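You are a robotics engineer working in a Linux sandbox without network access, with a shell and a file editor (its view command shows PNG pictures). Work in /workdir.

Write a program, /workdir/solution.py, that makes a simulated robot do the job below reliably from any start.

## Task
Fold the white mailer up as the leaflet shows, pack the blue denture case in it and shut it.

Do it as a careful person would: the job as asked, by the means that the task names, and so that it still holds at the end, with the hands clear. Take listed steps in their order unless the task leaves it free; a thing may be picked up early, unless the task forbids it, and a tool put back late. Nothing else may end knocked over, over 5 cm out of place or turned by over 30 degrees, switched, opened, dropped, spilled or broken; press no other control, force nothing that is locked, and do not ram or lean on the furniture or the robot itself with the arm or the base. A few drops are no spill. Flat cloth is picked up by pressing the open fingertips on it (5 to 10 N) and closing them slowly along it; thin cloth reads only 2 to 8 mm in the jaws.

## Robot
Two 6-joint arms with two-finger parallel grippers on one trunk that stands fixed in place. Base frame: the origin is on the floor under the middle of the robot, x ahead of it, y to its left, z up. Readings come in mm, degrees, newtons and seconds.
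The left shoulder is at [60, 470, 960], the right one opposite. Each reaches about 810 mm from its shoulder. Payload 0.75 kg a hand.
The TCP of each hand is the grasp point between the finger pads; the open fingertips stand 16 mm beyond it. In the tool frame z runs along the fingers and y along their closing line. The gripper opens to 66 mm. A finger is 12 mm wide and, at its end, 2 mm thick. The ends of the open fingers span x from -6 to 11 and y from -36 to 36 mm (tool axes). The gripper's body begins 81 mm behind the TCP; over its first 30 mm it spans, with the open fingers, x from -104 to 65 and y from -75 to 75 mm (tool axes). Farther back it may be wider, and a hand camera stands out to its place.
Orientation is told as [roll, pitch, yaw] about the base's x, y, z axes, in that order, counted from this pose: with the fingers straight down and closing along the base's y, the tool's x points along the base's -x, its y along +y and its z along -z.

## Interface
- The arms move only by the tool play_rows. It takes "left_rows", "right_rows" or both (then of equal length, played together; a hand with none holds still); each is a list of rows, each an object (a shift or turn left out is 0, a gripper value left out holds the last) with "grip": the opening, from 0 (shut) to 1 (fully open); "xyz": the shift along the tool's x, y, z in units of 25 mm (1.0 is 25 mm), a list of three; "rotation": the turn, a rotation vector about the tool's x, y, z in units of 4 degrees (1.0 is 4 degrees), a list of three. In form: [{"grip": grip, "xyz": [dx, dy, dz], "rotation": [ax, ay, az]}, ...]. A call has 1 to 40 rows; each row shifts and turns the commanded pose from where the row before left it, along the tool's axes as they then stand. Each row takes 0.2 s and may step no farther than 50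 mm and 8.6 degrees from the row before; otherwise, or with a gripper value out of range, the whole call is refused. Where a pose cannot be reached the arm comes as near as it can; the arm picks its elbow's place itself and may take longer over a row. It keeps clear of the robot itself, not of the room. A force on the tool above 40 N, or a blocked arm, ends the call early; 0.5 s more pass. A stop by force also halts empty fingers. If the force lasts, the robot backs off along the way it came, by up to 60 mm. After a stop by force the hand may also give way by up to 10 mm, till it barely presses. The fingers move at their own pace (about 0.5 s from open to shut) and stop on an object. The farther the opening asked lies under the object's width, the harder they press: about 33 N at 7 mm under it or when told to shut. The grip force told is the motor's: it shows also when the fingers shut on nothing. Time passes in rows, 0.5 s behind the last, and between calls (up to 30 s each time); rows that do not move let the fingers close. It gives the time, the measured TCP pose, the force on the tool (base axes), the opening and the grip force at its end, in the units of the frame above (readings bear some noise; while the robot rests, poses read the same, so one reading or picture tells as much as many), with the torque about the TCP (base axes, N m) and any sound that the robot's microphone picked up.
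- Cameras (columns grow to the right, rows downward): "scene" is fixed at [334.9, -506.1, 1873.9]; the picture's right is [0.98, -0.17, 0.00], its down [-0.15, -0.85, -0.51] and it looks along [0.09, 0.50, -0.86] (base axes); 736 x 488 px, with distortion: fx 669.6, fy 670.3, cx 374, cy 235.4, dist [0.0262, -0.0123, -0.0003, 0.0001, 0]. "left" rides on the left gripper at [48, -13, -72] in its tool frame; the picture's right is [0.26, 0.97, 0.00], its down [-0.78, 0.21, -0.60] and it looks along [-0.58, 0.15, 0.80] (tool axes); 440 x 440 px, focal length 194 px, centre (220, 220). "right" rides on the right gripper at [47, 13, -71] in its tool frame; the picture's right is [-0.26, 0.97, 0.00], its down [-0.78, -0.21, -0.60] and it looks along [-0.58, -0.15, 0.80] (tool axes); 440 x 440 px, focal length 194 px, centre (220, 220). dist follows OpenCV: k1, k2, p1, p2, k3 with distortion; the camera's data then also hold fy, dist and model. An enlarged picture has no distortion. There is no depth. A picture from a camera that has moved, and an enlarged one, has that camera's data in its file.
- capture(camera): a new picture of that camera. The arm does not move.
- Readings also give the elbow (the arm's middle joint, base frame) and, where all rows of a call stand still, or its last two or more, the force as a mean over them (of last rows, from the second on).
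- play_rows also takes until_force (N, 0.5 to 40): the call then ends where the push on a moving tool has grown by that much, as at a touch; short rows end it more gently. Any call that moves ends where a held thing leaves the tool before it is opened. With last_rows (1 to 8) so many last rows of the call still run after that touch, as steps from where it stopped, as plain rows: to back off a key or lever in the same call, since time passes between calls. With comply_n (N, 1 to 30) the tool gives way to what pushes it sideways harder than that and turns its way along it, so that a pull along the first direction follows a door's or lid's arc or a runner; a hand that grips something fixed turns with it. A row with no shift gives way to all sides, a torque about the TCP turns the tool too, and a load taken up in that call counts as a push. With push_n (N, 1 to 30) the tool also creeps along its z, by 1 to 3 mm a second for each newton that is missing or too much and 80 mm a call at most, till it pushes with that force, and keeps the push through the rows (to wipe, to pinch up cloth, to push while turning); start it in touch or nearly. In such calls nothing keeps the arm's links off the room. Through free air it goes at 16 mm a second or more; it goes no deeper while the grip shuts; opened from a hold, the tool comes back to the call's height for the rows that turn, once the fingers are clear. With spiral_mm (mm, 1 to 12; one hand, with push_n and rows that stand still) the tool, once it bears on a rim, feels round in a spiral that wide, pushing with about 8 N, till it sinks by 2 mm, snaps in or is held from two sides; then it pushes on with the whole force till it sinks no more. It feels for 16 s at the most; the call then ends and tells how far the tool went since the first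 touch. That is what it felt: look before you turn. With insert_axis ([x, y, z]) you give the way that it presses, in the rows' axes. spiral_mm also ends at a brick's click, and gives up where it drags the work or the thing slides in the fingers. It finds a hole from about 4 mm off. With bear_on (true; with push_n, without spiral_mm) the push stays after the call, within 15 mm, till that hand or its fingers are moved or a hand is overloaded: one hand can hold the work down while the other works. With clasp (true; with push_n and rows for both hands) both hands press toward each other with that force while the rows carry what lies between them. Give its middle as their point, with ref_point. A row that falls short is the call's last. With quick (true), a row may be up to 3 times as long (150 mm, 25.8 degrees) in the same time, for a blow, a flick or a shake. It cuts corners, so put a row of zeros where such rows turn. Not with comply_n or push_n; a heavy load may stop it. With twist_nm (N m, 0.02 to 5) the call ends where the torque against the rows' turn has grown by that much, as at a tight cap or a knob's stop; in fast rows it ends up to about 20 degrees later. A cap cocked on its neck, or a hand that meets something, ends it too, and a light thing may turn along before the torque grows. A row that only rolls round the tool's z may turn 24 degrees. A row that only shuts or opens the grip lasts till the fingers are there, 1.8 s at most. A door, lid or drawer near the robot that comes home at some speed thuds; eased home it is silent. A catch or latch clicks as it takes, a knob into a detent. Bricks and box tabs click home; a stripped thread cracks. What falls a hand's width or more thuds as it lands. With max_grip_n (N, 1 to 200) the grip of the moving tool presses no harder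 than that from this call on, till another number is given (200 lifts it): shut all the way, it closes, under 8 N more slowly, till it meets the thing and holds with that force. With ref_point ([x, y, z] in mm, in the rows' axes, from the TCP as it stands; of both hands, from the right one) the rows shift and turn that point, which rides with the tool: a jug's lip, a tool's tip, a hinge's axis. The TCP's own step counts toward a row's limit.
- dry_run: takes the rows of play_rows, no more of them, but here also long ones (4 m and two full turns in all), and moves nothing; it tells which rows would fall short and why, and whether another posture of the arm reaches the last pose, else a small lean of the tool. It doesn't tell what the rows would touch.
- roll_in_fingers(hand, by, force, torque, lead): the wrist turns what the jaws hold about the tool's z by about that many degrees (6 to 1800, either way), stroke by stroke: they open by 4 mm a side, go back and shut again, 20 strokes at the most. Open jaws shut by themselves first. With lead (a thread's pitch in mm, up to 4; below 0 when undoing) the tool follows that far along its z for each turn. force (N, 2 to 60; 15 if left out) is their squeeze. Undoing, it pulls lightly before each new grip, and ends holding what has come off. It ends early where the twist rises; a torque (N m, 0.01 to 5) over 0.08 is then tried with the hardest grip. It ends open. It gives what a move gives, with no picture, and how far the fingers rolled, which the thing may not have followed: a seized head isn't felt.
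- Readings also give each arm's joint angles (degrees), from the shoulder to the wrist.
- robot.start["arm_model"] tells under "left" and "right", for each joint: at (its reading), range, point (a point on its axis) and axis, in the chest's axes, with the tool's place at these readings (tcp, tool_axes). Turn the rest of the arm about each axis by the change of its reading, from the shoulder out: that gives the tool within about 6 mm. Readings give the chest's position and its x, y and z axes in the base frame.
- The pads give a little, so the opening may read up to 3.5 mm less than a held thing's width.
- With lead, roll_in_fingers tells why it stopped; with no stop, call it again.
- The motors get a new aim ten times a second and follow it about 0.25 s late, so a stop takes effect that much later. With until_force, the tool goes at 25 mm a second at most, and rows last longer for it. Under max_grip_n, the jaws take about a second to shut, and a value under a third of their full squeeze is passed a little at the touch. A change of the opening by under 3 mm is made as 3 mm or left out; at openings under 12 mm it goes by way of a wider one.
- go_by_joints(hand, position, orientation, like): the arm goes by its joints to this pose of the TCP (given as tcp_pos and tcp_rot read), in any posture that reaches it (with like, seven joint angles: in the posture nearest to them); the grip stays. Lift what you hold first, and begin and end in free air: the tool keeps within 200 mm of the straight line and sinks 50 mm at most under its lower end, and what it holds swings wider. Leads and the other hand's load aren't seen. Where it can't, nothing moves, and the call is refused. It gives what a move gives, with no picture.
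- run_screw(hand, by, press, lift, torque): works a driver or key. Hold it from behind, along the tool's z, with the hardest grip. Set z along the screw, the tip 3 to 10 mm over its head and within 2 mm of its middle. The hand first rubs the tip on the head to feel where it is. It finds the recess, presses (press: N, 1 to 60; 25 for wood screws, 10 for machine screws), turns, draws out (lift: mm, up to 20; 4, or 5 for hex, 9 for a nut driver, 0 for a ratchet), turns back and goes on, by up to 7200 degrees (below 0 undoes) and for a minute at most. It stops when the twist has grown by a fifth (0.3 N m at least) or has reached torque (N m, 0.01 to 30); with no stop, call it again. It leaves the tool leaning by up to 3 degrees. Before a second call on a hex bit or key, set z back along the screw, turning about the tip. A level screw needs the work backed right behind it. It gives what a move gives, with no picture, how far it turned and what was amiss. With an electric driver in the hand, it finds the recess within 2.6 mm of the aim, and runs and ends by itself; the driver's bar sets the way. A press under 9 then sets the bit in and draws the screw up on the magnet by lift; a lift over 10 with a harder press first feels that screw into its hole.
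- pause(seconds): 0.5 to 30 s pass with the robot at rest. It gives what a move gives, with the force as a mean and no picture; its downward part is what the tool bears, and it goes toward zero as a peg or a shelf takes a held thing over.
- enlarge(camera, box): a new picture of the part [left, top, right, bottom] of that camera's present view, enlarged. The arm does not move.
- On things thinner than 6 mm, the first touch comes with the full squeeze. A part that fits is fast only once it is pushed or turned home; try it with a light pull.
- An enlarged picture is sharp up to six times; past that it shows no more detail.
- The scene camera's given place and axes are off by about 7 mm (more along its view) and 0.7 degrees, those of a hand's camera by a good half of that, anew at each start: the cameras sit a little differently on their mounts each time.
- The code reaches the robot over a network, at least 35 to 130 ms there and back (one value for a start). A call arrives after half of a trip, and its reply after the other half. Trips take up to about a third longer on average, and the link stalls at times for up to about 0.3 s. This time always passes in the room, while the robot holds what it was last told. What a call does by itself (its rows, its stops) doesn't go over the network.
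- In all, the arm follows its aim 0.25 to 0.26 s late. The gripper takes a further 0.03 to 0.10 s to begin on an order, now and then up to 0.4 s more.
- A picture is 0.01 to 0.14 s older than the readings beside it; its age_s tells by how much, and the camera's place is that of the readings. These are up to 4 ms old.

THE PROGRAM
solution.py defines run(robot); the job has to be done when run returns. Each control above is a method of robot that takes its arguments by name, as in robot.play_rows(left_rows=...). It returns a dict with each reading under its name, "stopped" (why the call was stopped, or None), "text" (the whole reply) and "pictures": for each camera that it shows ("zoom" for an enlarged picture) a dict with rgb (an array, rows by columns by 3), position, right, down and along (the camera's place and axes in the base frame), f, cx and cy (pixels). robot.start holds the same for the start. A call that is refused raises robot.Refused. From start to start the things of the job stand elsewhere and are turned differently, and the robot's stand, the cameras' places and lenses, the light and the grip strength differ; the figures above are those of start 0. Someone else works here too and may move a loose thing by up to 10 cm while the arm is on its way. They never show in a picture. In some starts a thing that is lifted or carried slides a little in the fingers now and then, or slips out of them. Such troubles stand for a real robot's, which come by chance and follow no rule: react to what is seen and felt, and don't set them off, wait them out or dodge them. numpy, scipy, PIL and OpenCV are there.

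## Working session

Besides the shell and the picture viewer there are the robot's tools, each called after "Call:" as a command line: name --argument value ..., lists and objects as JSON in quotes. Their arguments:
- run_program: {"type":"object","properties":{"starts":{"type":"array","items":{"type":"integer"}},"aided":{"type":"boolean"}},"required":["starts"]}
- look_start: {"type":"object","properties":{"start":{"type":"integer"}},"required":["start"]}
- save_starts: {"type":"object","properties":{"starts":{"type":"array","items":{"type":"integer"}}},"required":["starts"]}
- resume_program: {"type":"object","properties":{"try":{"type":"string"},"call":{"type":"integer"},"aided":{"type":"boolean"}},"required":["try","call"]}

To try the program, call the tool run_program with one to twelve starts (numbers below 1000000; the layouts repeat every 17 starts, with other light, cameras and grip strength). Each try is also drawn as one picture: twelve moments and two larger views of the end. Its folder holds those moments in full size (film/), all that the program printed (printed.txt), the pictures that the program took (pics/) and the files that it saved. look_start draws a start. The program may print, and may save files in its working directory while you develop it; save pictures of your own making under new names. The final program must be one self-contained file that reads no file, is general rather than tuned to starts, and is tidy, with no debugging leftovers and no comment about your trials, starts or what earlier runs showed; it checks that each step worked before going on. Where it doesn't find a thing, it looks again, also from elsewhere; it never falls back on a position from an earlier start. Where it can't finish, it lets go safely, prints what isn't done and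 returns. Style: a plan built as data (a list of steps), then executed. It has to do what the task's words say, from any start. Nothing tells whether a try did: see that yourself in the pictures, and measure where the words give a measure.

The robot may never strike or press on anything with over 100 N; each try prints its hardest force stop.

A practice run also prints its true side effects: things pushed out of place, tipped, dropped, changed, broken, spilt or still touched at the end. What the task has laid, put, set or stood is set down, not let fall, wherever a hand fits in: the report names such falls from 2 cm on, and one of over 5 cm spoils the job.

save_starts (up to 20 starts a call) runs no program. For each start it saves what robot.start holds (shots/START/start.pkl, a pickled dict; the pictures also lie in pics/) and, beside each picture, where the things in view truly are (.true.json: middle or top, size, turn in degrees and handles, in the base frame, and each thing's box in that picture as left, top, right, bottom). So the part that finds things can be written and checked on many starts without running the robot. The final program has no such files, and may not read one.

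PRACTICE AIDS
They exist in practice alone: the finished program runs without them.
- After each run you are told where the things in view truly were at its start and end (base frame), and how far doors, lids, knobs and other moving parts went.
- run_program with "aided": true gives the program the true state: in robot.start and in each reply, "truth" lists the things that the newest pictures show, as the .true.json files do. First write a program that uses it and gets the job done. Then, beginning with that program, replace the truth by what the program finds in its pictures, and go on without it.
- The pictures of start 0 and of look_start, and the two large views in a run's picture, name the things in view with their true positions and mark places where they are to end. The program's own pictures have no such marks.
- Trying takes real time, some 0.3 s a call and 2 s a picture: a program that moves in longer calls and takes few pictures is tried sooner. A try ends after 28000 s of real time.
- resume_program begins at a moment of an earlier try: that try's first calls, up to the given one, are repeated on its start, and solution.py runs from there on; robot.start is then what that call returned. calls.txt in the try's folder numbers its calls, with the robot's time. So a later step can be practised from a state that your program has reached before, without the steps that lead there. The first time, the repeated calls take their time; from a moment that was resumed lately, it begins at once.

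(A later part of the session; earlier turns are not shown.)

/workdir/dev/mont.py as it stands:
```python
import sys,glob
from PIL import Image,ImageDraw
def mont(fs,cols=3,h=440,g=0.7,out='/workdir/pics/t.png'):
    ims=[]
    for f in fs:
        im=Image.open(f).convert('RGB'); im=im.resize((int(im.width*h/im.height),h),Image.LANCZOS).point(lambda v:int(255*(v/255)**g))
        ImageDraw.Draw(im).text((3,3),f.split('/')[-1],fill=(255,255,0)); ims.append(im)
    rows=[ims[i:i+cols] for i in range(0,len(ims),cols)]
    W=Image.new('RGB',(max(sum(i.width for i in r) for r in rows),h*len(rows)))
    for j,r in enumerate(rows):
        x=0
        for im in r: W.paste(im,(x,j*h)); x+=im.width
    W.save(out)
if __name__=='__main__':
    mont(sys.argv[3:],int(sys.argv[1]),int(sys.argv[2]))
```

Call:
run_program --starts '[3000,3001,3002,3003,3004,3005,3006,3007,3008,3009]'

```text
start 3000: the program ran to its end; ended at 1321 s after 792 calls; force stops 0; side effects: none; picture: runs/078_start3000/film.png
truly, at the start (base frame, mm): white mailer middle [426.0, 296.0, 741.0], turned -164.0 degrees; blue denture case middle [492.0, -30.0, 754.0], turned 38.0 degrees; white mailer inside top [427.0, 292.0, 743.0], turned -164.0 degrees; white mailer right front ear middle [311.0, 342.0, 741.0], turned to -0.0 degrees (shut 90.0, open 0.0); white mailer right outer wall middle [325.0, 267.0, 741.0], turned to -0.0 degrees (shut 90.0, open 0.0); white mailer front wall middle [404.0, 370.0, 741.0], turned to 0.0 degrees (shut 90.0, open 0.0); white mailer right wall top middle [296.0, 258.0, 741.0], turned to -0.0 degrees (shut 90.0, open 0.0); white mailer right inner wall middle [268.0, 250.0, 741.0], turned to -0.0 degrees (shut 90.0, open 0.0);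 white mailer right back ear middle [353.0, 195.0, 741.0], turned to 0.0 degrees (shut 90.0, open 0.0); white mailer back wall middle [447.0, 221.0, 741.0], turned to -0.0 degrees (shut 90.0, open 0.0); white mailer left front ear middle [498.0, 396.0, 741.0], turned to -0.0 degrees (shut 90.0, open 0.0); white mailer left outer wall middle [527.0, 325.0, 741.0], turned to -0.0 degrees (shut 90.0, open 0.0); white mailer left wall top middle [555.0, 333.0, 741.0], turned to -0.0 degrees (shut 90.0, open 0.0); white mailer left back ear middle [540.0, 249.0, 741.0], turned to 0.0 degrees (shut 90.0, open 0.0); white mailer right lid wing middle [386.0, 123.0, 741.0], turned to 0.0 degrees (shut 90.0, open 0.0); white mailer lid middle [468.0, 147.0, 741.0], turned to -0.0 degrees (shut 90.0, open 0.0)
truly, at the end (base frame, mm): white mailer middle [397.0, 65.0, 741.0], turned -79.0 degrees; blue denture case middle [395.0, 76.0, 757.0], turned -175.0 degrees; white mailer left wall top middle [383.0, 139.0, 794.0], turned to 94.1 degrees (shut 90.0, open 0.0); white mailer left outer wall middle [383.0, 143.0, 768.0], turned to 89.5 degrees (shut 90.0, open 0.0); white mailer left lid wing middle [385.0, 131.0, 773.0], turned to 90.6 degrees (shut 90.0, open 0.0); white mailer left front ear middle [354.0, 134.0, 767.0], turned to 89.4 degrees (shut 90.0, open 0.0); white mailer left inner wall middle [384.0, 136.0, 768.0], turned to 85.1 degrees (shut 90.0, open 0.0); white mailer lid middle [398.0, 66.0, 792.0], turned to 91.3 degrees (shut 90.0, open 0.0); white mailer front wall middle [346.0, 56.0, 768.0], turned to 89.2 degrees (shut 90.0, open 0.0); white mailer tuck flap middle [349.0, 56.0, 767.0], turned to 88.2 degrees (shut 90.0, open 0.0); white mailer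 back wall middle [447.0, 75.0, 768.0], turned to 91.2 degrees (shut 90.0, open 0.0); leaflet middle [679.0, 456.0, 873.0], turned -49.0 degrees; white mailer right wall top middle [411.0, -8.0, 794.0], turned to 94.0 degrees (shut 90.0, open 0.0)
truly, parts that move: white mailer right front ear turns from 90 (shut) to 0 (open) degrees: -0 at the start, -0.6 to 156.4 on the way, 89.5 at the end; white mailer right outer wall turns from 90 (shut) to 0 (open) degrees: -0 at the start, -0 to 90.5 on the way, 89.5 at the end; white mailer front wall turns from 90 (shut) to 0 (open) degrees: 0 at the start, 0 to 134.5 on the way, 89.2 at the end; white mailer right wall top turns from 90 (shut) to 0 (open) degrees: -0 at the start, -0.2 to 98.4 on the way, 94 at the end; white mailer right inner wall turns from 90 (shut) to 0 (open) degrees: -0 at the start, -0 to 109.7 on the way, 85.2 at the end; white mailer right back ear turns from 90 (shut) to 0 (open) degrees: 0 at the start, -6.7 to 149.3 on the way, 89.4 at the end; white mailer back wall turns from 90 (shut) to 0 (open) degrees: -0 at the start, -0 to 139.4 on the way, 91.2 at the end; white mailer left front ear turns from 90 (shut) to 0 (open) degrees: -0 at the start, -0.6 to 156.7 on the way, 89.4 at the end
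The mailer is folded, packed and shut.

start 3001: the program ran to its end; ended at 1160 s after 629 calls; force stops 0; side effects: none; picture: runs/078_start3001/film.png
truly, at the start (base frame, mm): white mailer middle [399.0, 25.0, 741.0], turned -34.0 degrees; blue denture case middle [655.0, -99.0, 754.0], turned 109.0 degrees; white mailer inside top [402.0, 28.0, 743.0], turned -34.0 degrees; white mailer left lid wing middle [416.0, 202.0, 741.0], turned to 0.0 degrees (shut 90.0, open 0.0); white mailer left back ear middle [362.0, 143.0, 741.0], turned to 0.0 degrees (shut 90.0, open 0.0); white mailer lid middle [487.0, 152.0, 741.0], turned to -0.0 degrees (shut 90.0, open 0.0); white mailer left wall top middle [288.0, 101.0, 741.0], turned to -0.0 degrees (shut 90.0, open 0.0); white mailer left outer wall middle [313.0, 84.0, 741.0], turned to -0.0 degrees (shut 90.0, open 0.0); white mailer back wall middle [444.0, 90.0, 741.0], turned to -0.0 degrees (shut 90.0, open 0.0); white mailer left inner wall middle [264.0, 118.0, 741.0], turned to -0.0 degrees (shut 90.0, open 0.0); white mailer tuck flap middle [528.0, 212.0, 741.0], turned to -0.0 degrees (shut 90.0, open 0.0); white mailer left front ear middle [276.0, 17.0, 741.0], turned to -0.0 degrees (shut 90.0, open 0.0); white mailer right lid wing middle [558.0, 104.0, 741.0], turned to 0.0 degrees (shut 90.0, open 0.0); white mailer right back ear middle [523.0, 33.0, 741.0], turned to 0.0 degrees (shut 90.0, open 0.0); white mailer front wall middle [355.0, -39.0, 741.0], turned to 0.0 degrees (shut 90.0, open 0.0); white mailer right outer wall middle [486.0, -34.0, 741.0], turned to -0.0 degrees (shut 90.0, open 0.0)
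truly, at the end (base frame, mm): white mailer middle [388.0, 51.0, 741.0], turned -79.0 degrees; blue denture case middle [389.0, 62.0, 757.0], turned -177.0 degrees; white mailer inside top [392.0, 51.0, 743.0], turned -79.0 degrees; white mailer left wall top middle [374.0, 124.0, 794.0], turned to 94.2 degrees (shut 90.0, open 0.0); white mailer left outer wall middle [373.0, 128.0, 768.0], turned to 89.5 degrees (shut 90.0, open 0.0); white mailer left lid wing middle [376.0, 116.0, 773.0], turned to 91.4 degrees (shut 90.0, open 0.0); white mailer left front ear middle [345.0, 119.0, 767.0], turned to 89.4 degrees (shut 90.0, open 0.0); white mailer left inner wall middle [374.0, 121.0, 768.0], turned to 85.1 degrees (shut 90.0, open 0.0); white mailer lid middle [388.0, 51.0, 792.0], turned to 91.4 degrees (shut 90.0, open 0.0); white mailer tuck flap middle [340.0, 42.0, 767.0], turned to 88.1 degrees (shut 90.0, open 0.0); white mailer front wall middle [337.0, 41.0, 768.0], turned to 89.3 degrees (shut 90.0, open 0.0); white mailer back wall middle [438.0, 60.0, 768.0], turned to 91.1 degrees (shut 90.0, open 0.0); leaflet middle [687.0, 320.0, 873.0], turned -55.0 degrees
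truly, parts that move: white mailer left lid wing turns from 90 (shut) to 0 (open) degrees: 0 at the start, 0 to 153.7 on the way, 91.4 at the end; white mailer left back ear turns from 90 (shut) to 0 (open) degrees: 0 at the start, -7.7 to 150.1 on the way, 89.4 at the end; white mailer lid turns from 90 (shut) to 0 (open) degrees: -0 at the start, -21.7 to 91.4 on the way, 91.4 at the end; white mailer left wall top turns from 90 (shut) to 0 (open) degrees: -0 at the start, -0 to 95.1 on the way, 94.2 at the end; white mailer left outer wall turns from 90 (shut) to 0 (open) degrees: -0 at the start, -0 to 90.8 on the way, 89.5 at the end; white mailer back wall turns from 90 (shut) to 0 (open) degrees: -0 at the start, -0 to 139.9 on the way, 91.1 at the end; white mailer left inner wall turns from 90 (shut) to 0 (open) degrees: -0 at the start, -0 to 110.3 on the way, 85.1 at the end; white mailer tuck flap turns from 90 (shut) to 0 (open) degrees: -0 at the start, -0 to 123.3 on the way, 88.1 at the end
The mailer is folded, packed and shut.

start 3002: the program ran to its end; ended at 1202 s after 661 calls; force stops 0; side effects: none; picture: runs/078_start3002/film.png
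truly, at the start (base frame, mm): white mailer middle [429.0, 57.0, 741.0], turned -40.0 degrees; blue denture case middle [570.0, -127.0, 754.0], turned 92.0 degrees; white mailer inside top [431.0, 60.0, 743.0], turned -40.0 degrees; white mailer left inner wall middle [303.0, 163.0, 741.0], turned to 0.0 degrees (shut 90.0, open 0.0); white mailer left wall top middle [325.0, 144.0, 741.0], turned to 0.0 degrees (shut 90.0, open 0.0); white mailer left outer wall middle [348.0, 125.0, 741.0], turned to -0.0 degrees (shut 90.0, open 0.0); white mailer left back ear middle [404.0, 178.0, 741.0], turned to 0.0 degrees (shut 90.0, open 0.0); white mailer left front ear middle [305.0, 61.0, 741.0], turned to -0.0 degrees (shut 90.0, open 0.0); white mailer left lid wing middle [463.0, 231.0, 741.0], turned to 0.0 degrees (shut 90.0, open 0.0); white mailer back wall middle [479.0, 117.0, 741.0], turned to -0.0 degrees (shut 90.0, open 0.0); white mailer front wall middle [379.0, -2.0, 741.0], turned to 0.0 degrees (shut 90.0, open 0.0); white mailer lid middle [528.0, 175.0, 741.0], turned to -0.0 degrees (shut 90.0, open 0.0); white mailer right outer wall middle [509.0, -11.0, 741.0], turned to -0.0 degrees (shut 90.0, open 0.0); white mailer right back ear middle [552.0, 53.0, 741.0], turned to 0.0 degrees (shut 90.0, open 0.0); white mailer right front ear middle [454.0, -64.0, 741.0], turned to -0.0 degrees (shut 90.0, open 0.0); white mailer tuck flap middle [575.0, 231.0, 741.0], turned to -0.0 degrees (shut 90.0, open 0.0)
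truly, at the end (base frame, mm): white mailer middle [383.0, 48.0, 741.0], turned -80.0 degrees; blue denture case middle [385.0, 46.0, 757.0], turned -171.0 degrees; white mailer inside top [387.0, 49.0, 743.0], turned -80.0 degrees; white mailer left wall top middle [369.0, 122.0, 794.0], turned to 94.2 degrees (shut 90.0, open 0.0); white mailer left outer wall middle [369.0, 125.0, 768.0], turned to 89.5 degrees (shut 90.0, open 0.0); white mailer left lid wing middle [371.0, 114.0, 773.0], turned to 89.3 degrees (shut 90.0, open 0.0); white mailer left front ear middle [340.0, 117.0, 767.0], turned to 89.4 degrees (shut 90.0, open 0.0); white mailer left inner wall middle [370.0, 118.0, 768.0], turned to 85.1 degrees (shut 90.0, open 0.0); leaflet middle [621.0, 400.0, 873.0], turned -53.0 degrees; white mailer lid middle [383.0, 48.0, 792.0], turned to 91.3 degrees (shut 90.0, open 0.0); white mailer tuck flap middle [335.0, 39.0, 767.0], turned to 88.2 degrees (shut 90.0, open 0.0); white mailer front wall middle [332.0, 39.0, 768.0], turned to 89.2 degrees (shut 90.0, open 0.0); white mailer back wall middle [433.0, 57.0, 768.0], turned to 91.2 degrees (shut 90.0, open 0.0)
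truly, parts that move: white mailer left inner wall turns from 90 (shut) to 0 (open) degrees: 0 at the start, 0 to 111.7 on the way, 85.1 at the end; white mailer left wall top turns from 90 (shut) to 0 (open) degrees: 0 at the start, 0 to 95.2 on the way, 94.2 at the end; white mailer left outer wall turns from 90 (shut) to 0 (open) degrees: -0 at the start, -0 to 90.6 on the way, 89.5 at the end; white mailer left back ear turns from 90 (shut) to 0 (open) degrees: 0 at the start, -6.6 to 148.5 on the way, 89.4 at the end; white mailer left front ear turns from 90 (shut) to 0 (open) degrees: -0 at the start, -0 to 154.7 on the way, 89.4 at the end; white mailer left lid wing turns from 90 (shut) to 0 (open) degrees: 0 at the start, 0 to 150.2 on the way, 89.3 at the end; white mailer back wall turns from 90 (shut) to 0 (open) degrees: -0 at the start, -0 to 139.1 on the way, 91.2 at the end; white mailer front wall turns from 90 (shut) to 0 (open) degrees: 0 at the start, 0 to 132.4 on the way, 89.2 at the end
The mailer is folded, packed and shut.

start 3003: the program ran to its end; ended at 1180 s after 700 calls; force stops 0; side effects: none; picture: runs/078_start3003/film.png
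truly, at the start (base frame, mm): white mailer middle [406.0, 127.0, 741.0], turned -64.0 degrees; blue denture case middle [633.0, 64.0, 754.0], turned 108.0 degrees; white mailer inside top [409.0, 129.0, 743.0], turned -64.0 degrees; white mailer right front ear middle [379.0, 6.0, 741.0], turned to -0.0 degrees (shut 90.0, open 0.0); white mailer left outer wall middle [360.0, 222.0, 741.0], turned to -0.0 degrees (shut 90.0, open 0.0); white mailer left wall top middle [347.0, 249.0, 741.0], turned to -0.0 degrees (shut 90.0, open 0.0); white mailer left inner wall middle [334.0, 275.0, 741.0], turned to -0.0 degrees (shut 90.0, open 0.0); white mailer left front ear middle [294.0, 181.0, 741.0], turned to -0.0 degrees (shut 90.0, open 0.0); white mailer right inner wall middle [477.0, -20.0, 741.0], turned to -0.0 degrees (shut 90.0, open 0.0); white mailer right wall top middle [464.0, 6.0, 741.0], turned to -0.0 degrees (shut 90.0, open 0.0); white mailer left back ear middle [432.0, 248.0, 741.0], turned to 0.0 degrees (shut 90.0, open 0.0); white mailer right outer wall middle [451.0, 33.0, 741.0], turned to -0.0 degrees (shut 90.0, open 0.0); white mailer front wall middle [336.0, 93.0, 741.0], turned to 0.0 degrees (shut 90.0, open 0.0); white mailer back wall middle [476.0, 161.0, 741.0], turned to -0.0 degrees (shut 90.0, open 0.0); white mailer left lid wing middle [508.0, 272.0, 741.0], turned to 0.0 degrees (shut 90.0, open 0.0); white mailer right back ear middle [517.0, 73.0, 741.0], turned to 0.0 degrees (shut 90.0, open 0.0)
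truly, at the end (base frame, mm): white mailer middle [384.0, 52.0, 741.0], turned -79.0 degrees; blue denture case middle [381.0, 59.0, 757.0], turned -174.0 degrees; white mailer left wall top middle [370.0, 126.0, 794.0], turned to 92.7 degrees (shut 90.0, open 0.0); white mailer left outer wall middle [369.0, 130.0, 768.0], turned to 89.5 degrees (shut 90.0, open 0.0); white mailer left lid wing middle [372.0, 119.0, 773.0], turned to 88.8 degrees (shut 90.0, open 0.0); white mailer left front ear middle [341.0, 121.0, 767.0], turned to 89.4 degrees (shut 90.0, open 0.0); white mailer left inner wall middle [371.0, 123.0, 768.0], turned to 86.5 degrees (shut 90.0, open 0.0); white mailer lid middle [384.0, 52.0, 792.0], turned to 91.2 degrees (shut 90.0, open 0.0); white mailer front wall middle [333.0, 43.0, 768.0], turned to 89.2 degrees (shut 90.0, open 0.0); white mailer tuck flap middle [336.0, 43.0, 767.0], turned to 88.3 degrees (shut 90.0, open 0.0); white mailer back wall middle [434.0, 62.0, 768.0], turned to 91.3 degrees (shut 90.0, open 0.0); white mailer right wall top middle [398.0, -22.0, 794.0], turned to 94.0 degrees (shut 90.0, open 0.0); white mailer right front ear middle [368.0, -27.0, 767.0], turned to 89.6 degrees (shut 90.0, open 0.0); white mailer right outer wall middle [398.0, -25.0, 768.0], turned to 89.5 degrees (shut 90.0, open 0.0); leaflet middle [697.0, 324.0, 873.0], turned -54.0 degrees; white mailer right lid wing middle [397.0, -14.0, 773.0], turned to 89.0 degrees (shut 90.0, open 0.0)
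truly, parts that move: white mailer right front ear turns from 90 (shut) to 0 (open) degrees: -0 at the start, -6.7 to 154.8 on the way, 89.6 at the end; white mailer left outer wall turns from 90 (shut) to 0 (open) degrees: -0 at the start, -0 to 90.6 on the way, 89.5 at the end; white mailer left wall top turns from 90 (shut) to 0 (open) degrees: -0 at the start, -0 to 95.1 on the way, 92.7 at the end; white mailer left inner wall turns from 90 (shut) to 0 (open) degrees: -0 at the start, -0 to 111.5 on the way, 86.5 at the end; white mailer left front ear turns from 90 (shut) to 0 (open) degrees: -0 at the start, -6.7 to 156.1 on the way, 89.4 at the end; white mailer right inner wall turns from 90 (shut) to 0 (open) degrees: -0 at the start, -0 to 109.2 on the way, 85.3 at the end; white mailer right wall top turns from 90 (shut) to 0 (open) degrees: -0 at the start, -0.3 to 97.8 on the way, 94 at the end; white mailer left back ear turns from 90 (shut) to 0 (open) degrees: 0 at the start, -6.7 to 145.3 on the way, 89.4 at the end
The mailer is folded, packed and shut.

start 3004: the program ran to its end; ended at 1236 s after 744 calls; force stops 0; side effects: none; picture: runs/078_start3004/film.png
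truly, at the start (base frame, mm): white mailer middle [328.0, 250.0, 741.0], turned -57.0 degrees; blue denture case middle [528.0, 101.0, 754.0], turned 94.0 degrees; white mailer inside top [331.0, 252.0, 743.0], turned -57.0 degrees; white mailer left back ear middle [339.0, 373.0, 741.0], turned to 0.0 degrees (shut 90.0, open 0.0); white mailer left lid wing middle [411.0, 407.0, 741.0], turned to 0.0 degrees (shut 90.0, open 0.0); white mailer left wall top middle [254.0, 363.0, 741.0], turned to -0.0 degrees (shut 90.0, open 0.0); white mailer left outer wall middle [271.0, 338.0, 741.0], turned to -0.0 degrees (shut 90.0, open 0.0); white mailer left inner wall middle [238.0, 387.0, 741.0], turned to -0.0 degrees (shut 90.0, open 0.0); white mailer back wall middle [393.0, 293.0, 741.0], turned to -0.0 degrees (shut 90.0, open 0.0); white mailer lid middle [457.0, 334.0, 741.0], turned to -0.0 degrees (shut 90.0, open 0.0); white mailer left front ear middle [211.0, 289.0, 741.0], turned to -0.0 degrees (shut 90.0, open 0.0); white mailer tuck flap middle [518.0, 374.0, 741.0], turned to -0.0 degrees (shut 90.0, open 0.0); white mailer front wall middle [263.0, 208.0, 741.0], turned to 0.0 degrees (shut 90.0, open 0.0); leaflet middle [640.0, 445.0, 873.0], turned -46.0 degrees; white mailer right lid wing middle [505.0, 263.0, 741.0], turned to 0.0 degrees (shut 90.0, open 0.0); white mailer right back ear middle [445.0, 210.0, 741.0], turned to 0.0 degrees (shut 90.0, open 0.0)
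truly, at the end (base frame, mm): white mailer middle [392.0, 51.0, 741.0], turned -80.0 degrees; white mailer inside top [395.0, 52.0, 743.0], turned -80.0 degrees; white mailer left wall top middle [379.0, 125.0, 794.0], turned to 93.7 degrees (shut 90.0, open 0.0); white mailer left outer wall middle [378.0, 128.0, 768.0], turned to 89.5 degrees (shut 90.0, open 0.0); white mailer left lid wing middle [381.0, 117.0, 773.0], turned to 90.0 degrees (shut 90.0, open 0.0); white mailer left front ear middle [350.0, 120.0, 767.0], turned to 89.4 degrees (shut 90.0, open 0.0); white mailer left inner wall middle [380.0, 121.0, 768.0], turned to 85.5 degrees (shut 90.0, open 0.0); white mailer left back ear middle [407.0, 130.0, 766.0], turned to 89.4 degrees (shut 90.0, open 0.0); leaflet middle [640.0, 445.0, 873.0], turned -46.0 degrees; white mailer lid middle [392.0, 51.0, 792.0], turned to 91.4 degrees (shut 90.0, open 0.0); white mailer front wall middle [340.0, 42.0, 768.0], turned to 89.3 degrees (shut 90.0, open 0.0); white mailer tuck flap middle [343.0, 43.0, 767.0], turned to 88.1 degrees (shut 90.0, open 0.0); white mailer back wall middle [442.0, 59.0, 768.0], turned to 91.2 degrees (shut 90.0, open 0.0)
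truly, parts that move: white mailer left back ear turns from 90 (shut) to 0 (open) degrees: 0 at the start, -7.6 to 149.1 on the way, 89.4 at the end; white mailer left lid wing turns from 90 (shut) to 0 (open) degrees: 0 at the start, 0 to 152.2 on the way, 90 at the end; white mailer left wall top turns from 90 (shut) to 0 (open) degrees: -0 at the start, -0 to 95.2 on the way, 93.7 at the end; white mailer left outer wall turns from 90 (shut) to 0 (open) degrees: -0 at the start, -0 to 90.6 on the way, 89.5 at the end; white mailer left inner wall turns from 90 (shut) to 0 (open) degrees: -0 at the start, -0 to 111 on the way, 85.5 at the end; white mailer back wall turns from 90 (shut) to 0 (open) degrees: -0 at the start, -0 to 139.9 on the way, 91.2 at the end; white mailer lid turns from 90 (shut) to 0 (open) degrees: -0 at the start, -23.2 to 91.5 on the way, 91.4 at the end; white mailer left front ear turns from 90 (shut) to 0 (open) degrees: -0 at the start, -6.6 to 157.6 on the way, 89.4 at the end
The mailer is folded, packed and shut.

start 3005: the program ran to its end; ended at 1286 s after 733 calls; force stops 0; side effects: none; picture: runs/078_start3005/film.png
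truly, at the start (base frame, mm): white mailer middle [308.0, 107.0, 741.0], turned -17.0 degrees; blue denture case middle [566.0, 18.0, 754.0], turned 72.0 degrees; white mailer inside top [309.0, 111.0, 743.0], turned -17.0 degrees; white mailer tuck flap middle [373.0, 325.0, 741.0], turned to -0.0 degrees (shut 90.0, open 0.0); leaflet middle [571.0, 487.0, 873.0], turned -47.0 degrees; white mailer right lid wing middle [435.0, 231.0, 741.0], turned to 0.0 degrees (shut 90.0, open 0.0); white mailer lid middle [352.0, 255.0, 741.0], turned to -0.0 degrees (shut 90.0, open 0.0); white mailer left lid wing middle [270.0, 281.0, 741.0], turned to 0.0 degrees (shut 90.0, open 0.0); white mailer right back ear middle [423.0, 153.0, 741.0], turned to 0.0 degrees (shut 90.0, open 0.0); white mailer back wall middle [330.0, 182.0, 741.0], turned to -0.0 degrees (shut 90.0, open 0.0); white mailer front wall middle [286.0, 33.0, 741.0], turned to 0.0 degrees (shut 90.0, open 0.0); white mailer left back ear middle [237.0, 209.0, 741.0], turned to 0.0 degrees (shut 90.0, open 0.0); white mailer right front ear middle [379.0, 6.0, 741.0], turned to -0.0 degrees (shut 90.0, open 0.0); white mailer left front ear middle [193.0, 62.0, 741.0], turned to -0.0 degrees (shut 90.0, open 0.0); white mailer right outer wall middle [409.0, 77.0, 741.0], turned to -0.0 degrees (shut 90.0, open 0.0); white mailer right wall top middle [437.0, 69.0, 741.0], turned to -0.0 degrees (shut 90.0, open 0.0)
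truly, at the end (base frame, mm): white mailer middle [385.0, 56.0, 741.0], turned -82.0 degrees; blue denture case middle [384.0, 71.0, 757.0], turned -178.0 degrees; white mailer left wall top middle [374.0, 131.0, 794.0], turned to 94.2 degrees (shut 90.0, open 0.0); white mailer left outer wall middle [374.0, 134.0, 768.0], turned to 89.5 degrees (shut 90.0, open 0.0); leaflet middle [571.0, 487.0, 873.0], turned -47.0 degrees; white mailer left front ear middle [345.0, 126.0, 767.0], turned to 89.4 degrees (shut 90.0, open 0.0); white mailer left lid wing middle [376.0, 122.0, 773.0], turned to 90.3 degrees (shut 90.0, open 0.0); white mailer left inner wall middle [375.0, 127.0, 768.0], turned to 85.0 degrees (shut 90.0, open 0.0); white mailer lid middle [385.0, 56.0, 792.0], turned to 91.3 degrees (shut 90.0, open 0.0); white mailer front wall middle [333.0, 49.0, 768.0], turned to 89.2 degrees (shut 90.0, open 0.0); white mailer tuck flap middle [336.0, 49.0, 767.0], turned to 88.2 degrees (shut 90.0, open 0.0); white mailer back wall middle [435.0, 63.0, 768.0], turned to 91.2 degrees (shut 90.0, open 0.0); white mailer right wall top middle [395.0, -18.0, 794.0], turned to 93.8 degrees (shut 90.0, open 0.0); white mailer right front ear middle [366.0, -22.0, 767.0], turned to 89.7 degrees (shut 90.0, open 0.0); white mailer right outer wall middle [396.0, -22.0, 768.0], turned to 89.5 degrees (shut 90.0, open 0.0)
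truly, parts that move: white mailer tuck flap turns from 90 (shut) to 0 (open) degrees: -0 at the start, -0 to 121.5 on the way, 88.2 at the end; white mailer right lid wing turns from 90 (shut) to 0 (open) degrees: 0 at the start, 0 to 149.8 on the way, 88.9 at the end; white mailer lid turns from 90 (shut) to 0 (open) degrees: -0 at the start, -21.4 to 91.5 on the way, 91.3 at the end; white mailer left lid wing turns from 90 (shut) to 0 (open) degrees: 0 at the start, 0 to 152.2 on the way, 90.3 at the end; white mailer right back ear turns from 90 (shut) to 0 (open) degrees: 0 at the start, -6.7 to 153.3 on the way, 89.4 at the end; white mailer back wall turns from 90 (shut) to 0 (open) degrees: -0 at the start, -0 to 139.4 on the way, 91.2 at the end; white mailer front wall turns from 90 (shut) to 0 (open) degrees: 0 at the start, 0 to 137.3 on the way, 89.2 at the end; white mailer left back ear turns from 90 (shut) to 0 (open) degrees: 0 at the start, -6.7 to 147.9 on the way, 89.4 at the end
The mailer is folded, packed and shut.

start 3006: the program ran to its end; ended at 1228 s after 695 calls; force stops 0; side effects: none; picture: runs/078_start3006/film.png
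truly, at the start (base frame, mm): white mailer middle [363.0, 140.0, 741.0], turned -51.0 degrees; blue denture case middle [557.0, -19.0, 754.0], turned 30.0 degrees; white mailer inside top [366.0, 143.0, 743.0], turned -51.0 degrees; leaflet middle [634.0, 446.0, 873.0], turned -39.0 degrees; white mailer left lid wing middle [430.0, 304.0, 741.0], turned to 0.0 degrees (shut 90.0, open 0.0); white mailer tuck flap middle [540.0, 282.0, 741.0], turned to -0.0 degrees (shut 90.0, open 0.0); white mailer lid middle [483.0, 237.0, 741.0], turned to -0.0 degrees (shut 90.0, open 0.0); white mailer left back ear middle [362.0, 264.0, 741.0], turned to 0.0 degrees (shut 90.0, open 0.0); white mailer back wall middle [424.0, 189.0, 741.0], turned to -0.0 degrees (shut 90.0, open 0.0); white mailer right lid wing middle [538.0, 170.0, 741.0], turned to 0.0 degrees (shut 90.0, open 0.0); white mailer left outer wall middle [297.0, 222.0, 741.0], turned to -0.0 degrees (shut 90.0, open 0.0); white mailer right back ear middle [483.0, 112.0, 741.0], turned to 0.0 degrees (shut 90.0, open 0.0); white mailer left wall top middle [278.0, 246.0, 741.0], turned to -0.0 degrees (shut 90.0, open 0.0); white mailer left inner wall middle [260.0, 268.0, 741.0], turned to -0.0 degrees (shut 90.0, open 0.0); white mailer right outer wall middle [428.0, 58.0, 741.0], turned to -0.0 degrees (shut 90.0, open 0.0); white mailer left front ear middle [242.0, 168.0, 741.0], turned to -0.0 degrees (shut 90.0, open 0.0)
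truly, at the end (base frame, mm): white mailer middle [399.0, 62.0, 741.0], turned -82.0 degrees; white mailer left wall top middle [388.0, 137.0, 794.0], turned to 94.2 degrees (shut 90.0, open 0.0); white mailer left outer wall middle [388.0, 140.0, 768.0], turned to 89.5 degrees (shut 90.0, open 0.0); white mailer left front ear middle [359.0, 132.0, 767.0], turned to 89.4 degrees (shut 90.0, open 0.0); white mailer left lid wing middle [390.0, 129.0, 773.0], turned to 89.8 degrees (shut 90.0, open 0.0); white mailer left inner wall middle [389.0, 133.0, 768.0], turned to 85.0 degrees (shut 90.0, open 0.0); white mailer left back ear middle [417.0, 141.0, 766.0], turned to 89.4 degrees (shut 90.0, open 0.0); leaflet middle [634.0, 446.0, 873.0], turned -39.0 degrees; white mailer lid middle [399.0, 62.0, 792.0], turned to 91.5 degrees (shut 90.0, open 0.0); white mailer front wall middle [348.0, 55.0, 768.0], turned to 89.3 degrees (shut 90.0, open 0.0); white mailer tuck flap middle [351.0, 55.0, 767.0], turned to 88.0 degrees (shut 90.0, open 0.0); white mailer back wall middle [449.0, 70.0, 768.0], turned to 91.1 degrees (shut 90.0, open 0.0)
truly, parts that move: white mailer left lid wing turns from 90 (shut) to 0 (open) degrees: 0 at the start, 0 to 151.4 on the way, 89.8 at the end; white mailer tuck flap turns from 90 (shut) to 0 (open) degrees: -0 at the start, -0 to 120.6 on the way, 88 at the end; white mailer lid turns from 90 (shut) to 0 (open) degrees: -0 at the start, -22.4 to 91.5 on the way, 91.5 at the end; white mailer left back ear turns from 90 (shut) to 0 (open) degrees: 0 at the start, -6.7 to 147 on the way, 89.4 at the end; white mailer back wall turns from 90 (shut) to 0 (open) degrees: -0 at the start, -0 to 139.1 on the way, 91.1 at the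 end; white mailer right lid wing turns from 90 (shut) to 0 (open) degrees: 0 at the start, -1.4 to 148.9 on the way, 88.8 at the end; white mailer left outer wall turns from 90 (shut) to 0 (open) degrees: -0 at the start, -0 to 90.7 on the way, 89.5 at the end; white mailer right back ear turns from 90 (shut) to 0 (open) degrees: 0 at the start, -6.7 to 150.5 on the way, 89.4 at the end
The mailer is folded, packed and shut.

start 3007: the program ran to its end; ended at 1237 s after 669 calls; force stops 0; side effects: none; picture: runs/078_start3007/film.png
truly, at the start (base frame, mm): white mailer middle [378.0, -49.0, 741.0], turned -112.0 degrees; blue denture case middle [407.0, -329.0, 754.0], turned 130.0 degrees; white mailer inside top [382.0, -50.0, 743.0], turned -112.0 degrees; white mailer front wall middle [306.0, -20.0, 741.0], turned to 0.0 degrees (shut 90.0, open 0.0); white mailer left front ear middle [342.0, 70.0, 741.0], turned to -0.0 degrees (shut 90.0, open 0.0); white mailer left outer wall middle [417.0, 49.0, 741.0], turned to -0.0 degrees (shut 90.0, open 0.0); white mailer left wall top middle [428.0, 77.0, 741.0], turned to -0.0 degrees (shut 90.0, open 0.0); white mailer left inner wall middle [438.0, 104.0, 741.0], turned to -0.0 degrees (shut 90.0, open 0.0); white mailer left back ear middle [485.0, 13.0, 741.0], turned to 0.0 degrees (shut 90.0, open 0.0); white mailer back wall middle [451.0, -78.0, 741.0], turned to -0.0 degrees (shut 90.0, open 0.0); white mailer right front ear middle [271.0, -111.0, 741.0], turned to -0.0 degrees (shut 90.0, open 0.0); white mailer right lid wing middle [490.0, -186.0, 741.0], turned to 0.0 degrees (shut 90.0, open 0.0); white mailer right back ear middle [413.0, -167.0, 741.0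], turned to 0.0 degrees (shut 90.0, open 0.0); white mailer right outer wall middle [339.0, -146.0, 741.0], turned to -0.0 degrees (shut 90.0, open 0.0); white mailer right inner wall middle [318.0, -201.0, 741.0], turned to -0.0 degrees (shut 90.0, open 0.0); white mailer right wall top middle [328.0, -174.0, 741.0], turned to -0.0 degrees (shut 90.0, open 0.0)
truly, at the end (base frame, mm): white mailer middle [384.0, 54.0, 741.0], turned -79.0 degrees; flask middle middle [394.0, -510.0, 750.0], turned -90.0 degrees; flask bottom middle [304.0, -510.0, 754.0], turned -90.0 degrees; white mailer left wall top middle [370.0, 128.0, 794.0], turned to 94.2 degrees (shut 90.0, open 0.0); flask lid middle [484.0, -510.0, 745.0], turned -90.0 degrees; white mailer left outer wall middle [369.0, 131.0, 768.0], turned to 89.5 degrees (shut 90.0, open 0.0); white mailer left lid wing middle [372.0, 120.0, 773.0], turned to 90.3 degrees (shut 90.0, open 0.0); white mailer left front ear middle [341.0, 122.0, 767.0], turned to 89.4 degrees (shut 90.0, open 0.0); white mailer left inner wall middle [370.0, 124.0, 768.0], turned to 85.0 degrees (shut 90.0, open 0.0); white mailer left back ear middle [398.0, 133.0, 766.0], turned to 89.4 degrees (shut 90.0, open 0.0); flask middle middle [394.0, -635.0, 750.0], turned -90.0 degrees; flask bottom middle [304.0, -635.0, 754.0], turned -90.0 degrees; white mailer lid middle [385.0, 54.0, 792.0], turned to 91.3 degrees (shut 90.0, open 0.0); flask lid middle [484.0, -635.0, 745.0], turned -90.0 degrees; white mailer front wall middle [333.0, 44.0, 768.0], turned to 89.2 degrees (shut 90.0, open 0.0); white mailer tuck flap middle [336.0, 45.0, 767.0], turned to 88.2 degrees (shut 90.0, open 0.0)
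truly, parts that move: white mailer front wall turns from 90 (shut) to 0 (open) degrees: 0 at the start, 0 to 142.3 on the way, 89.2 at the end; white mailer left front ear turns from 90 (shut) to 0 (open) degrees: -0 at the start, -17.1 to 155.7 on the way, 89.4 at the end; white mailer left outer wall turns from 90 (shut) to 0 (open) degrees: -0 at the start, -0 to 90.6 on the way, 89.5 at the end; white mailer left wall top turns from 90 (shut) to 0 (open) degrees: -0 at the start, -0.1 to 95.1 on the way, 94.2 at the end; white mailer left inner wall turns from 90 (shut) to 0 (open) degrees: -0 at the start, -0 to 110.3 on the way, 85 at the end; white mailer left back ear turns from 90 (shut) to 0 (open) degrees: 0 at the start, -7.2 to 149.6 on the way, 89.4 at the end; white mailer back wall turns from 90 (shut) to 0 (open) degrees: -0 at the start, -0.1 to 139.7 on the way, 91.2 at the end; white mailer right front ear turns from 90 (shut) to 0 (open) degrees: -0 at the start, -17.1 to 159.5 on the way, 89.8 at the end
The mailer is folded, packed and shut.

start 3008: the program ran to its end; ended at 1260 s after 716 calls; force stops 0; side effects: none; picture: runs/078_start3008/film.png
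truly, at the start (base frame, mm): white mailer middle [307.0, 134.0, 741.0], turned -51.0 degrees; blue denture case middle [498.0, 41.0, 754.0], turned -58.0 degrees; white mailer inside top [310.0, 136.0, 743.0], turned -51.0 degrees; white mailer left lid wing middle [374.0, 298.0, 741.0], turned to 0.0 degrees (shut 90.0, open 0.0); white mailer left back ear middle [306.0, 258.0, 741.0], turned to 0.0 degrees (shut 90.0, open 0.0); white mailer lid middle [427.0, 230.0, 741.0], turned to -0.0 degrees (shut 90.0, open 0.0); white mailer right front ear middle [308.0, 10.0, 741.0], turned to -0.0 degrees (shut 90.0, open 0.0); white mailer tuck flap middle [484.0, 276.0, 741.0], turned to -0.0 degrees (shut 90.0, open 0.0); white mailer right inner wall middle [409.0, 6.0, 741.0], turned to -0.0 degrees (shut 90.0, open 0.0); white mailer right wall top middle [391.0, 29.0, 741.0], turned to -0.0 degrees (shut 90.0, open 0.0); white mailer right outer wall middle [372.0, 52.0, 741.0], turned to -0.0 degrees (shut 90.0, open 0.0); white mailer back wall middle [368.0, 183.0, 741.0], turned to -0.0 degrees (shut 90.0, open 0.0); white mailer left wall top middle [222.0, 239.0, 741.0], turned to -0.0 degrees (shut 90.0, open 0.0); white mailer left inner wall middle [204.0, 262.0, 741.0], turned to -0.0 degrees (shut 90.0, open 0.0); white mailer left outer wall middle [241.0, 216.0, 741.0], turned to -0.0 degrees (shut 90.0, open 0.0); leaflet middle [622.0, 384.0, 873.0], turned -49.0 degrees
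truly, at the end (base frame, mm): white mailer middle [388.0, 55.0, 741.0], turned -79.0 degrees; blue denture case middle [388.0, 68.0, 757.0], turned 7.0 degrees; white mailer left wall top middle [374.0, 129.0, 794.0], turned to 94.2 degrees (shut 90.0, open 0.0); white mailer left outer wall middle [373.0, 132.0, 768.0], turned to 89.5 degrees (shut 90.0, open 0.0); white mailer left lid wing middle [376.0, 121.0, 773.0], turned to 88.8 degrees (shut 90.0, open 0.0); white mailer left inner wall middle [374.0, 125.0, 768.0], turned to 85.0 degrees (shut 90.0, open 0.0); white mailer left front ear middle [345.0, 123.0, 767.0], turned to 89.4 degrees (shut 90.0, open 0.0); leaflet middle [622.0, 384.0, 873.0], turned -49.0 degrees; white mailer lid middle [389.0, 55.0, 792.0], turned to 91.3 degrees (shut 90.0, open 0.0); white mailer back wall middle [438.0, 65.0, 768.0], turned to 91.2 degrees (shut 90.0, open 0.0); white mailer tuck flap middle [340.0, 45.0, 767.0], turned to 88.2 degrees (shut 90.0, open 0.0); white mailer front wall middle [338.0, 45.0, 768.0], turned to 89.2 degrees (shut 90.0, open 0.0); white mailer right wall top middle [403.0, -19.0, 794.0], turned to 94.0 degrees (shut 90.0, open 0.0); white mailer right front ear middle [374.0, -25.0, 767.0], turned to 89.4 degrees (shut 90.0, open 0.0); white mailer right outer wall middle [404.0, -22.0, 768.0], turned to 89.5 degrees (shut 90.0, open 0.0); flask bottom middle [576.0, -146.0, 754.0], turned -45.0 degrees
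truly, parts that move: white mailer left lid wing turns from 90 (shut) to 0 (open) degrees: 0 at the start, 0 to 149.2 on the way, 88.8 at the end; white mailer left back ear turns from 90 (shut) to 0 (open) degrees: 0 at the start, -7 to 146.6 on the way, 89.4 at the end; white mailer lid turns from 90 (shut) to 0 (open) degrees: -0 at the start, -21.8 to 91.3 on the way, 91.3 at the end; white mailer right front ear turns from 90 (shut) to 0 (open) degrees: -0 at the start, -5.1 to 157.1 on the way, 89.4 at the end; white mailer tuck flap turns from 90 (shut) to 0 (open) degrees: -0 at the start, -0 to 126.8 on the way, 88.2 at the end; white mailer right inner wall turns from 90 (shut) to 0 (open) degrees: -0 at the start, -0 to 109.9 on the way, 85.2 at the end; white mailer right wall top turns from 90 (shut) to 0 (open) degrees: -0 at the start, -0.2 to 98.3 on the way, 94 at the end; white mailer right outer wall turns from 90 (shut) to 0 (open) degrees: -0 at the start, -0 to 90.5 on the way, 89.5 at the end
The mailer is folded, packed and shut.

start 3009: the program ran to its end; ended at 1138 s after 633 calls; force stops 0; side effects: none; picture: runs/078_start3009/film.png
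truly, at the start (base frame, mm): white mailer middle [382.0, 44.0, 741.0], turned -44.0 degrees; blue denture case middle [635.0, -128.0, 754.0], turned -31.0 degrees; white mailer inside top [384.0, 47.0, 743.0], turned -44.0 degrees; white mailer left back ear middle [365.0, 166.0, 741.0], turned to 0.0 degrees (shut 90.0, open 0.0); white mailer left lid wing middle [428.0, 215.0, 741.0], turned to 0.0 degrees (shut 90.0, open 0.0); white mailer left wall top middle [285.0, 138.0, 741.0], turned to -0.0 degrees (shut 90.0, open 0.0); white mailer left outer wall middle [306.0, 117.0, 741.0], turned to -0.0 degrees (shut 90.0, open 0.0); white mailer left inner wall middle [264.0, 158.0, 741.0], turned to -0.0 degrees (shut 90.0, open 0.0); white mailer back wall middle [436.0, 100.0, 741.0], turned to -0.0 degrees (shut 90.0, open 0.0); white mailer lid middle [489.0, 154.0, 741.0], turned to -0.0 degrees (shut 90.0, open 0.0); white mailer tuck flap middle [540.0, 206.0, 741.0], turned to -0.0 degrees (shut 90.0, open 0.0); white mailer left front ear middle [259.0, 57.0, 741.0], turned to -0.0 degrees (shut 90.0, open 0.0); white mailer right lid wing middle [552.0, 95.0, 741.0], turned to 0.0 degrees (shut 90.0, open 0.0); white mailer front wall middle [327.0, -12.0, 741.0], turned to 0.0 degrees (shut 90.0, open 0.0); white mailer right back ear middle [505.0, 31.0, 741.0], turned to 0.0 degrees (shut 90.0, open 0.0); white mailer right front ear middle [398.0, -79.0, 741.0], turned to -0.0 degrees (shut 90.0, open 0.0)
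truly, at the end (base frame, mm): white mailer middle [388.0, 50.0, 741.0], turned -80.0 degrees; blue denture case middle [392.0, 46.0, 757.0], turned 2.0 degrees; white mailer inside top [392.0, 51.0, 743.0], turned -80.0 degrees; white mailer left wall top middle [375.0, 124.0, 794.0], turned to 94.1 degrees (shut 90.0, open 0.0); white mailer left outer wall middle [374.0, 128.0, 768.0], turned to 89.5 degrees (shut 90.0, open 0.0); white mailer left lid wing middle [377.0, 117.0, 773.0], turned to 89.2 degrees (shut 90.0, open 0.0); white mailer left front ear middle [346.0, 119.0, 767.0], turned to 89.4 degrees (shut 90.0, open 0.0); white mailer left inner wall middle [375.0, 121.0, 768.0], turned to 85.1 degrees (shut 90.0, open 0.0); white mailer lid middle [388.0, 50.0, 792.0], turned to 91.2 degrees (shut 90.0, open 0.0); leaflet middle [673.0, 336.0, 873.0], turned -55.0 degrees; white mailer front wall middle [337.0, 41.0, 768.0], turned to 89.1 degrees (shut 90.0, open 0.0); white mailer tuck flap middle [340.0, 42.0, 767.0], turned to 88.3 degrees (shut 90.0, open 0.0); white mailer back wall middle [438.0, 59.0, 768.0], turned to 91.3 degrees (shut 90.0, open 0.0)
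truly, parts that move: white mailer left back ear turns from 90 (shut) to 0 (open) degrees: 0 at the start, -6.9 to 147.8 on the way, 89.4 at the end; white mailer left lid wing turns from 90 (shut) to 0 (open) degrees: 0 at the start, 0 to 150.2 on the way, 89.2 at the end; white mailer left wall top turns from 90 (shut) to 0 (open) degrees: -0 at the start, -0 to 95.1 on the way, 94.1 at the end; white mailer left outer wall turns from 90 (shut) to 0 (open) degrees: -0 at the start, -0 to 90.6 on the way, 89.5 at the end; white mailer left inner wall turns from 90 (shut) to 0 (open) degrees: -0 at the start, -0 to 111.8 on the way, 85.1 at the end; white mailer back wall turns from 90 (shut) to 0 (open) degrees: -0 at the start, -0 to 139.5 on the way, 91.3 at the end; white mailer lid turns from 90 (shut) to 0 (open) degrees: -0 at the start, -23.6 to 91.2 on the way, 91.2 at the end; white mailer tuck flap turns from 90 (shut) to 0 (open) degrees: -0 at the start, -0.2 to 121.2 on the way, 88.3 at the end
The mailer is folded, packed and shut.
```

```bash
cd /workdir && cmp solution.py final_v3.py && for s in 3000 3001 3002 3003 3004 3005 3006 3007 3008 3009; do echo "$s: $(cat runs/078_start$s/printed.txt | tr '\n' '|')"; done; F=""; for s in 3000 3001 3002 3003 3004 3005 3006 3007 3008 3009; do F="$F $(ls runs/078_start$s/pics/*zoom.png | tail -3 | head -1)"; done; python3 dev/mont.py 5 330 $F && cp pics/t.png pics/before_shut_078.png; F=""; for s in 3000 3001 3002 3003 3004 3005 3006 3007 3008 3009; do F="$F $(ls runs/078_start$s/pics/*zoom.png | tail -1)"; done; python3 dev/mont.py 5 330 $F && cp pics/t.png pics/after_shut_078.png
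```

```text
3000: The mailer is folded, packed and shut.|
3001: The mailer is folded, packed and shut.|
3002: The mailer is folded, packed and shut.|
3003: The mailer is folded, packed and shut.|
3004: The mailer is folded, packed and shut.|
3005: The mailer is folded, packed and shut.|
3006: The mailer is folded, packed and shut.|
3007: The mailer is folded, packed and shut.|
3008: The mailer is folded, packed and shut.|
3009: The mailer is folded, packed and shut.|
```

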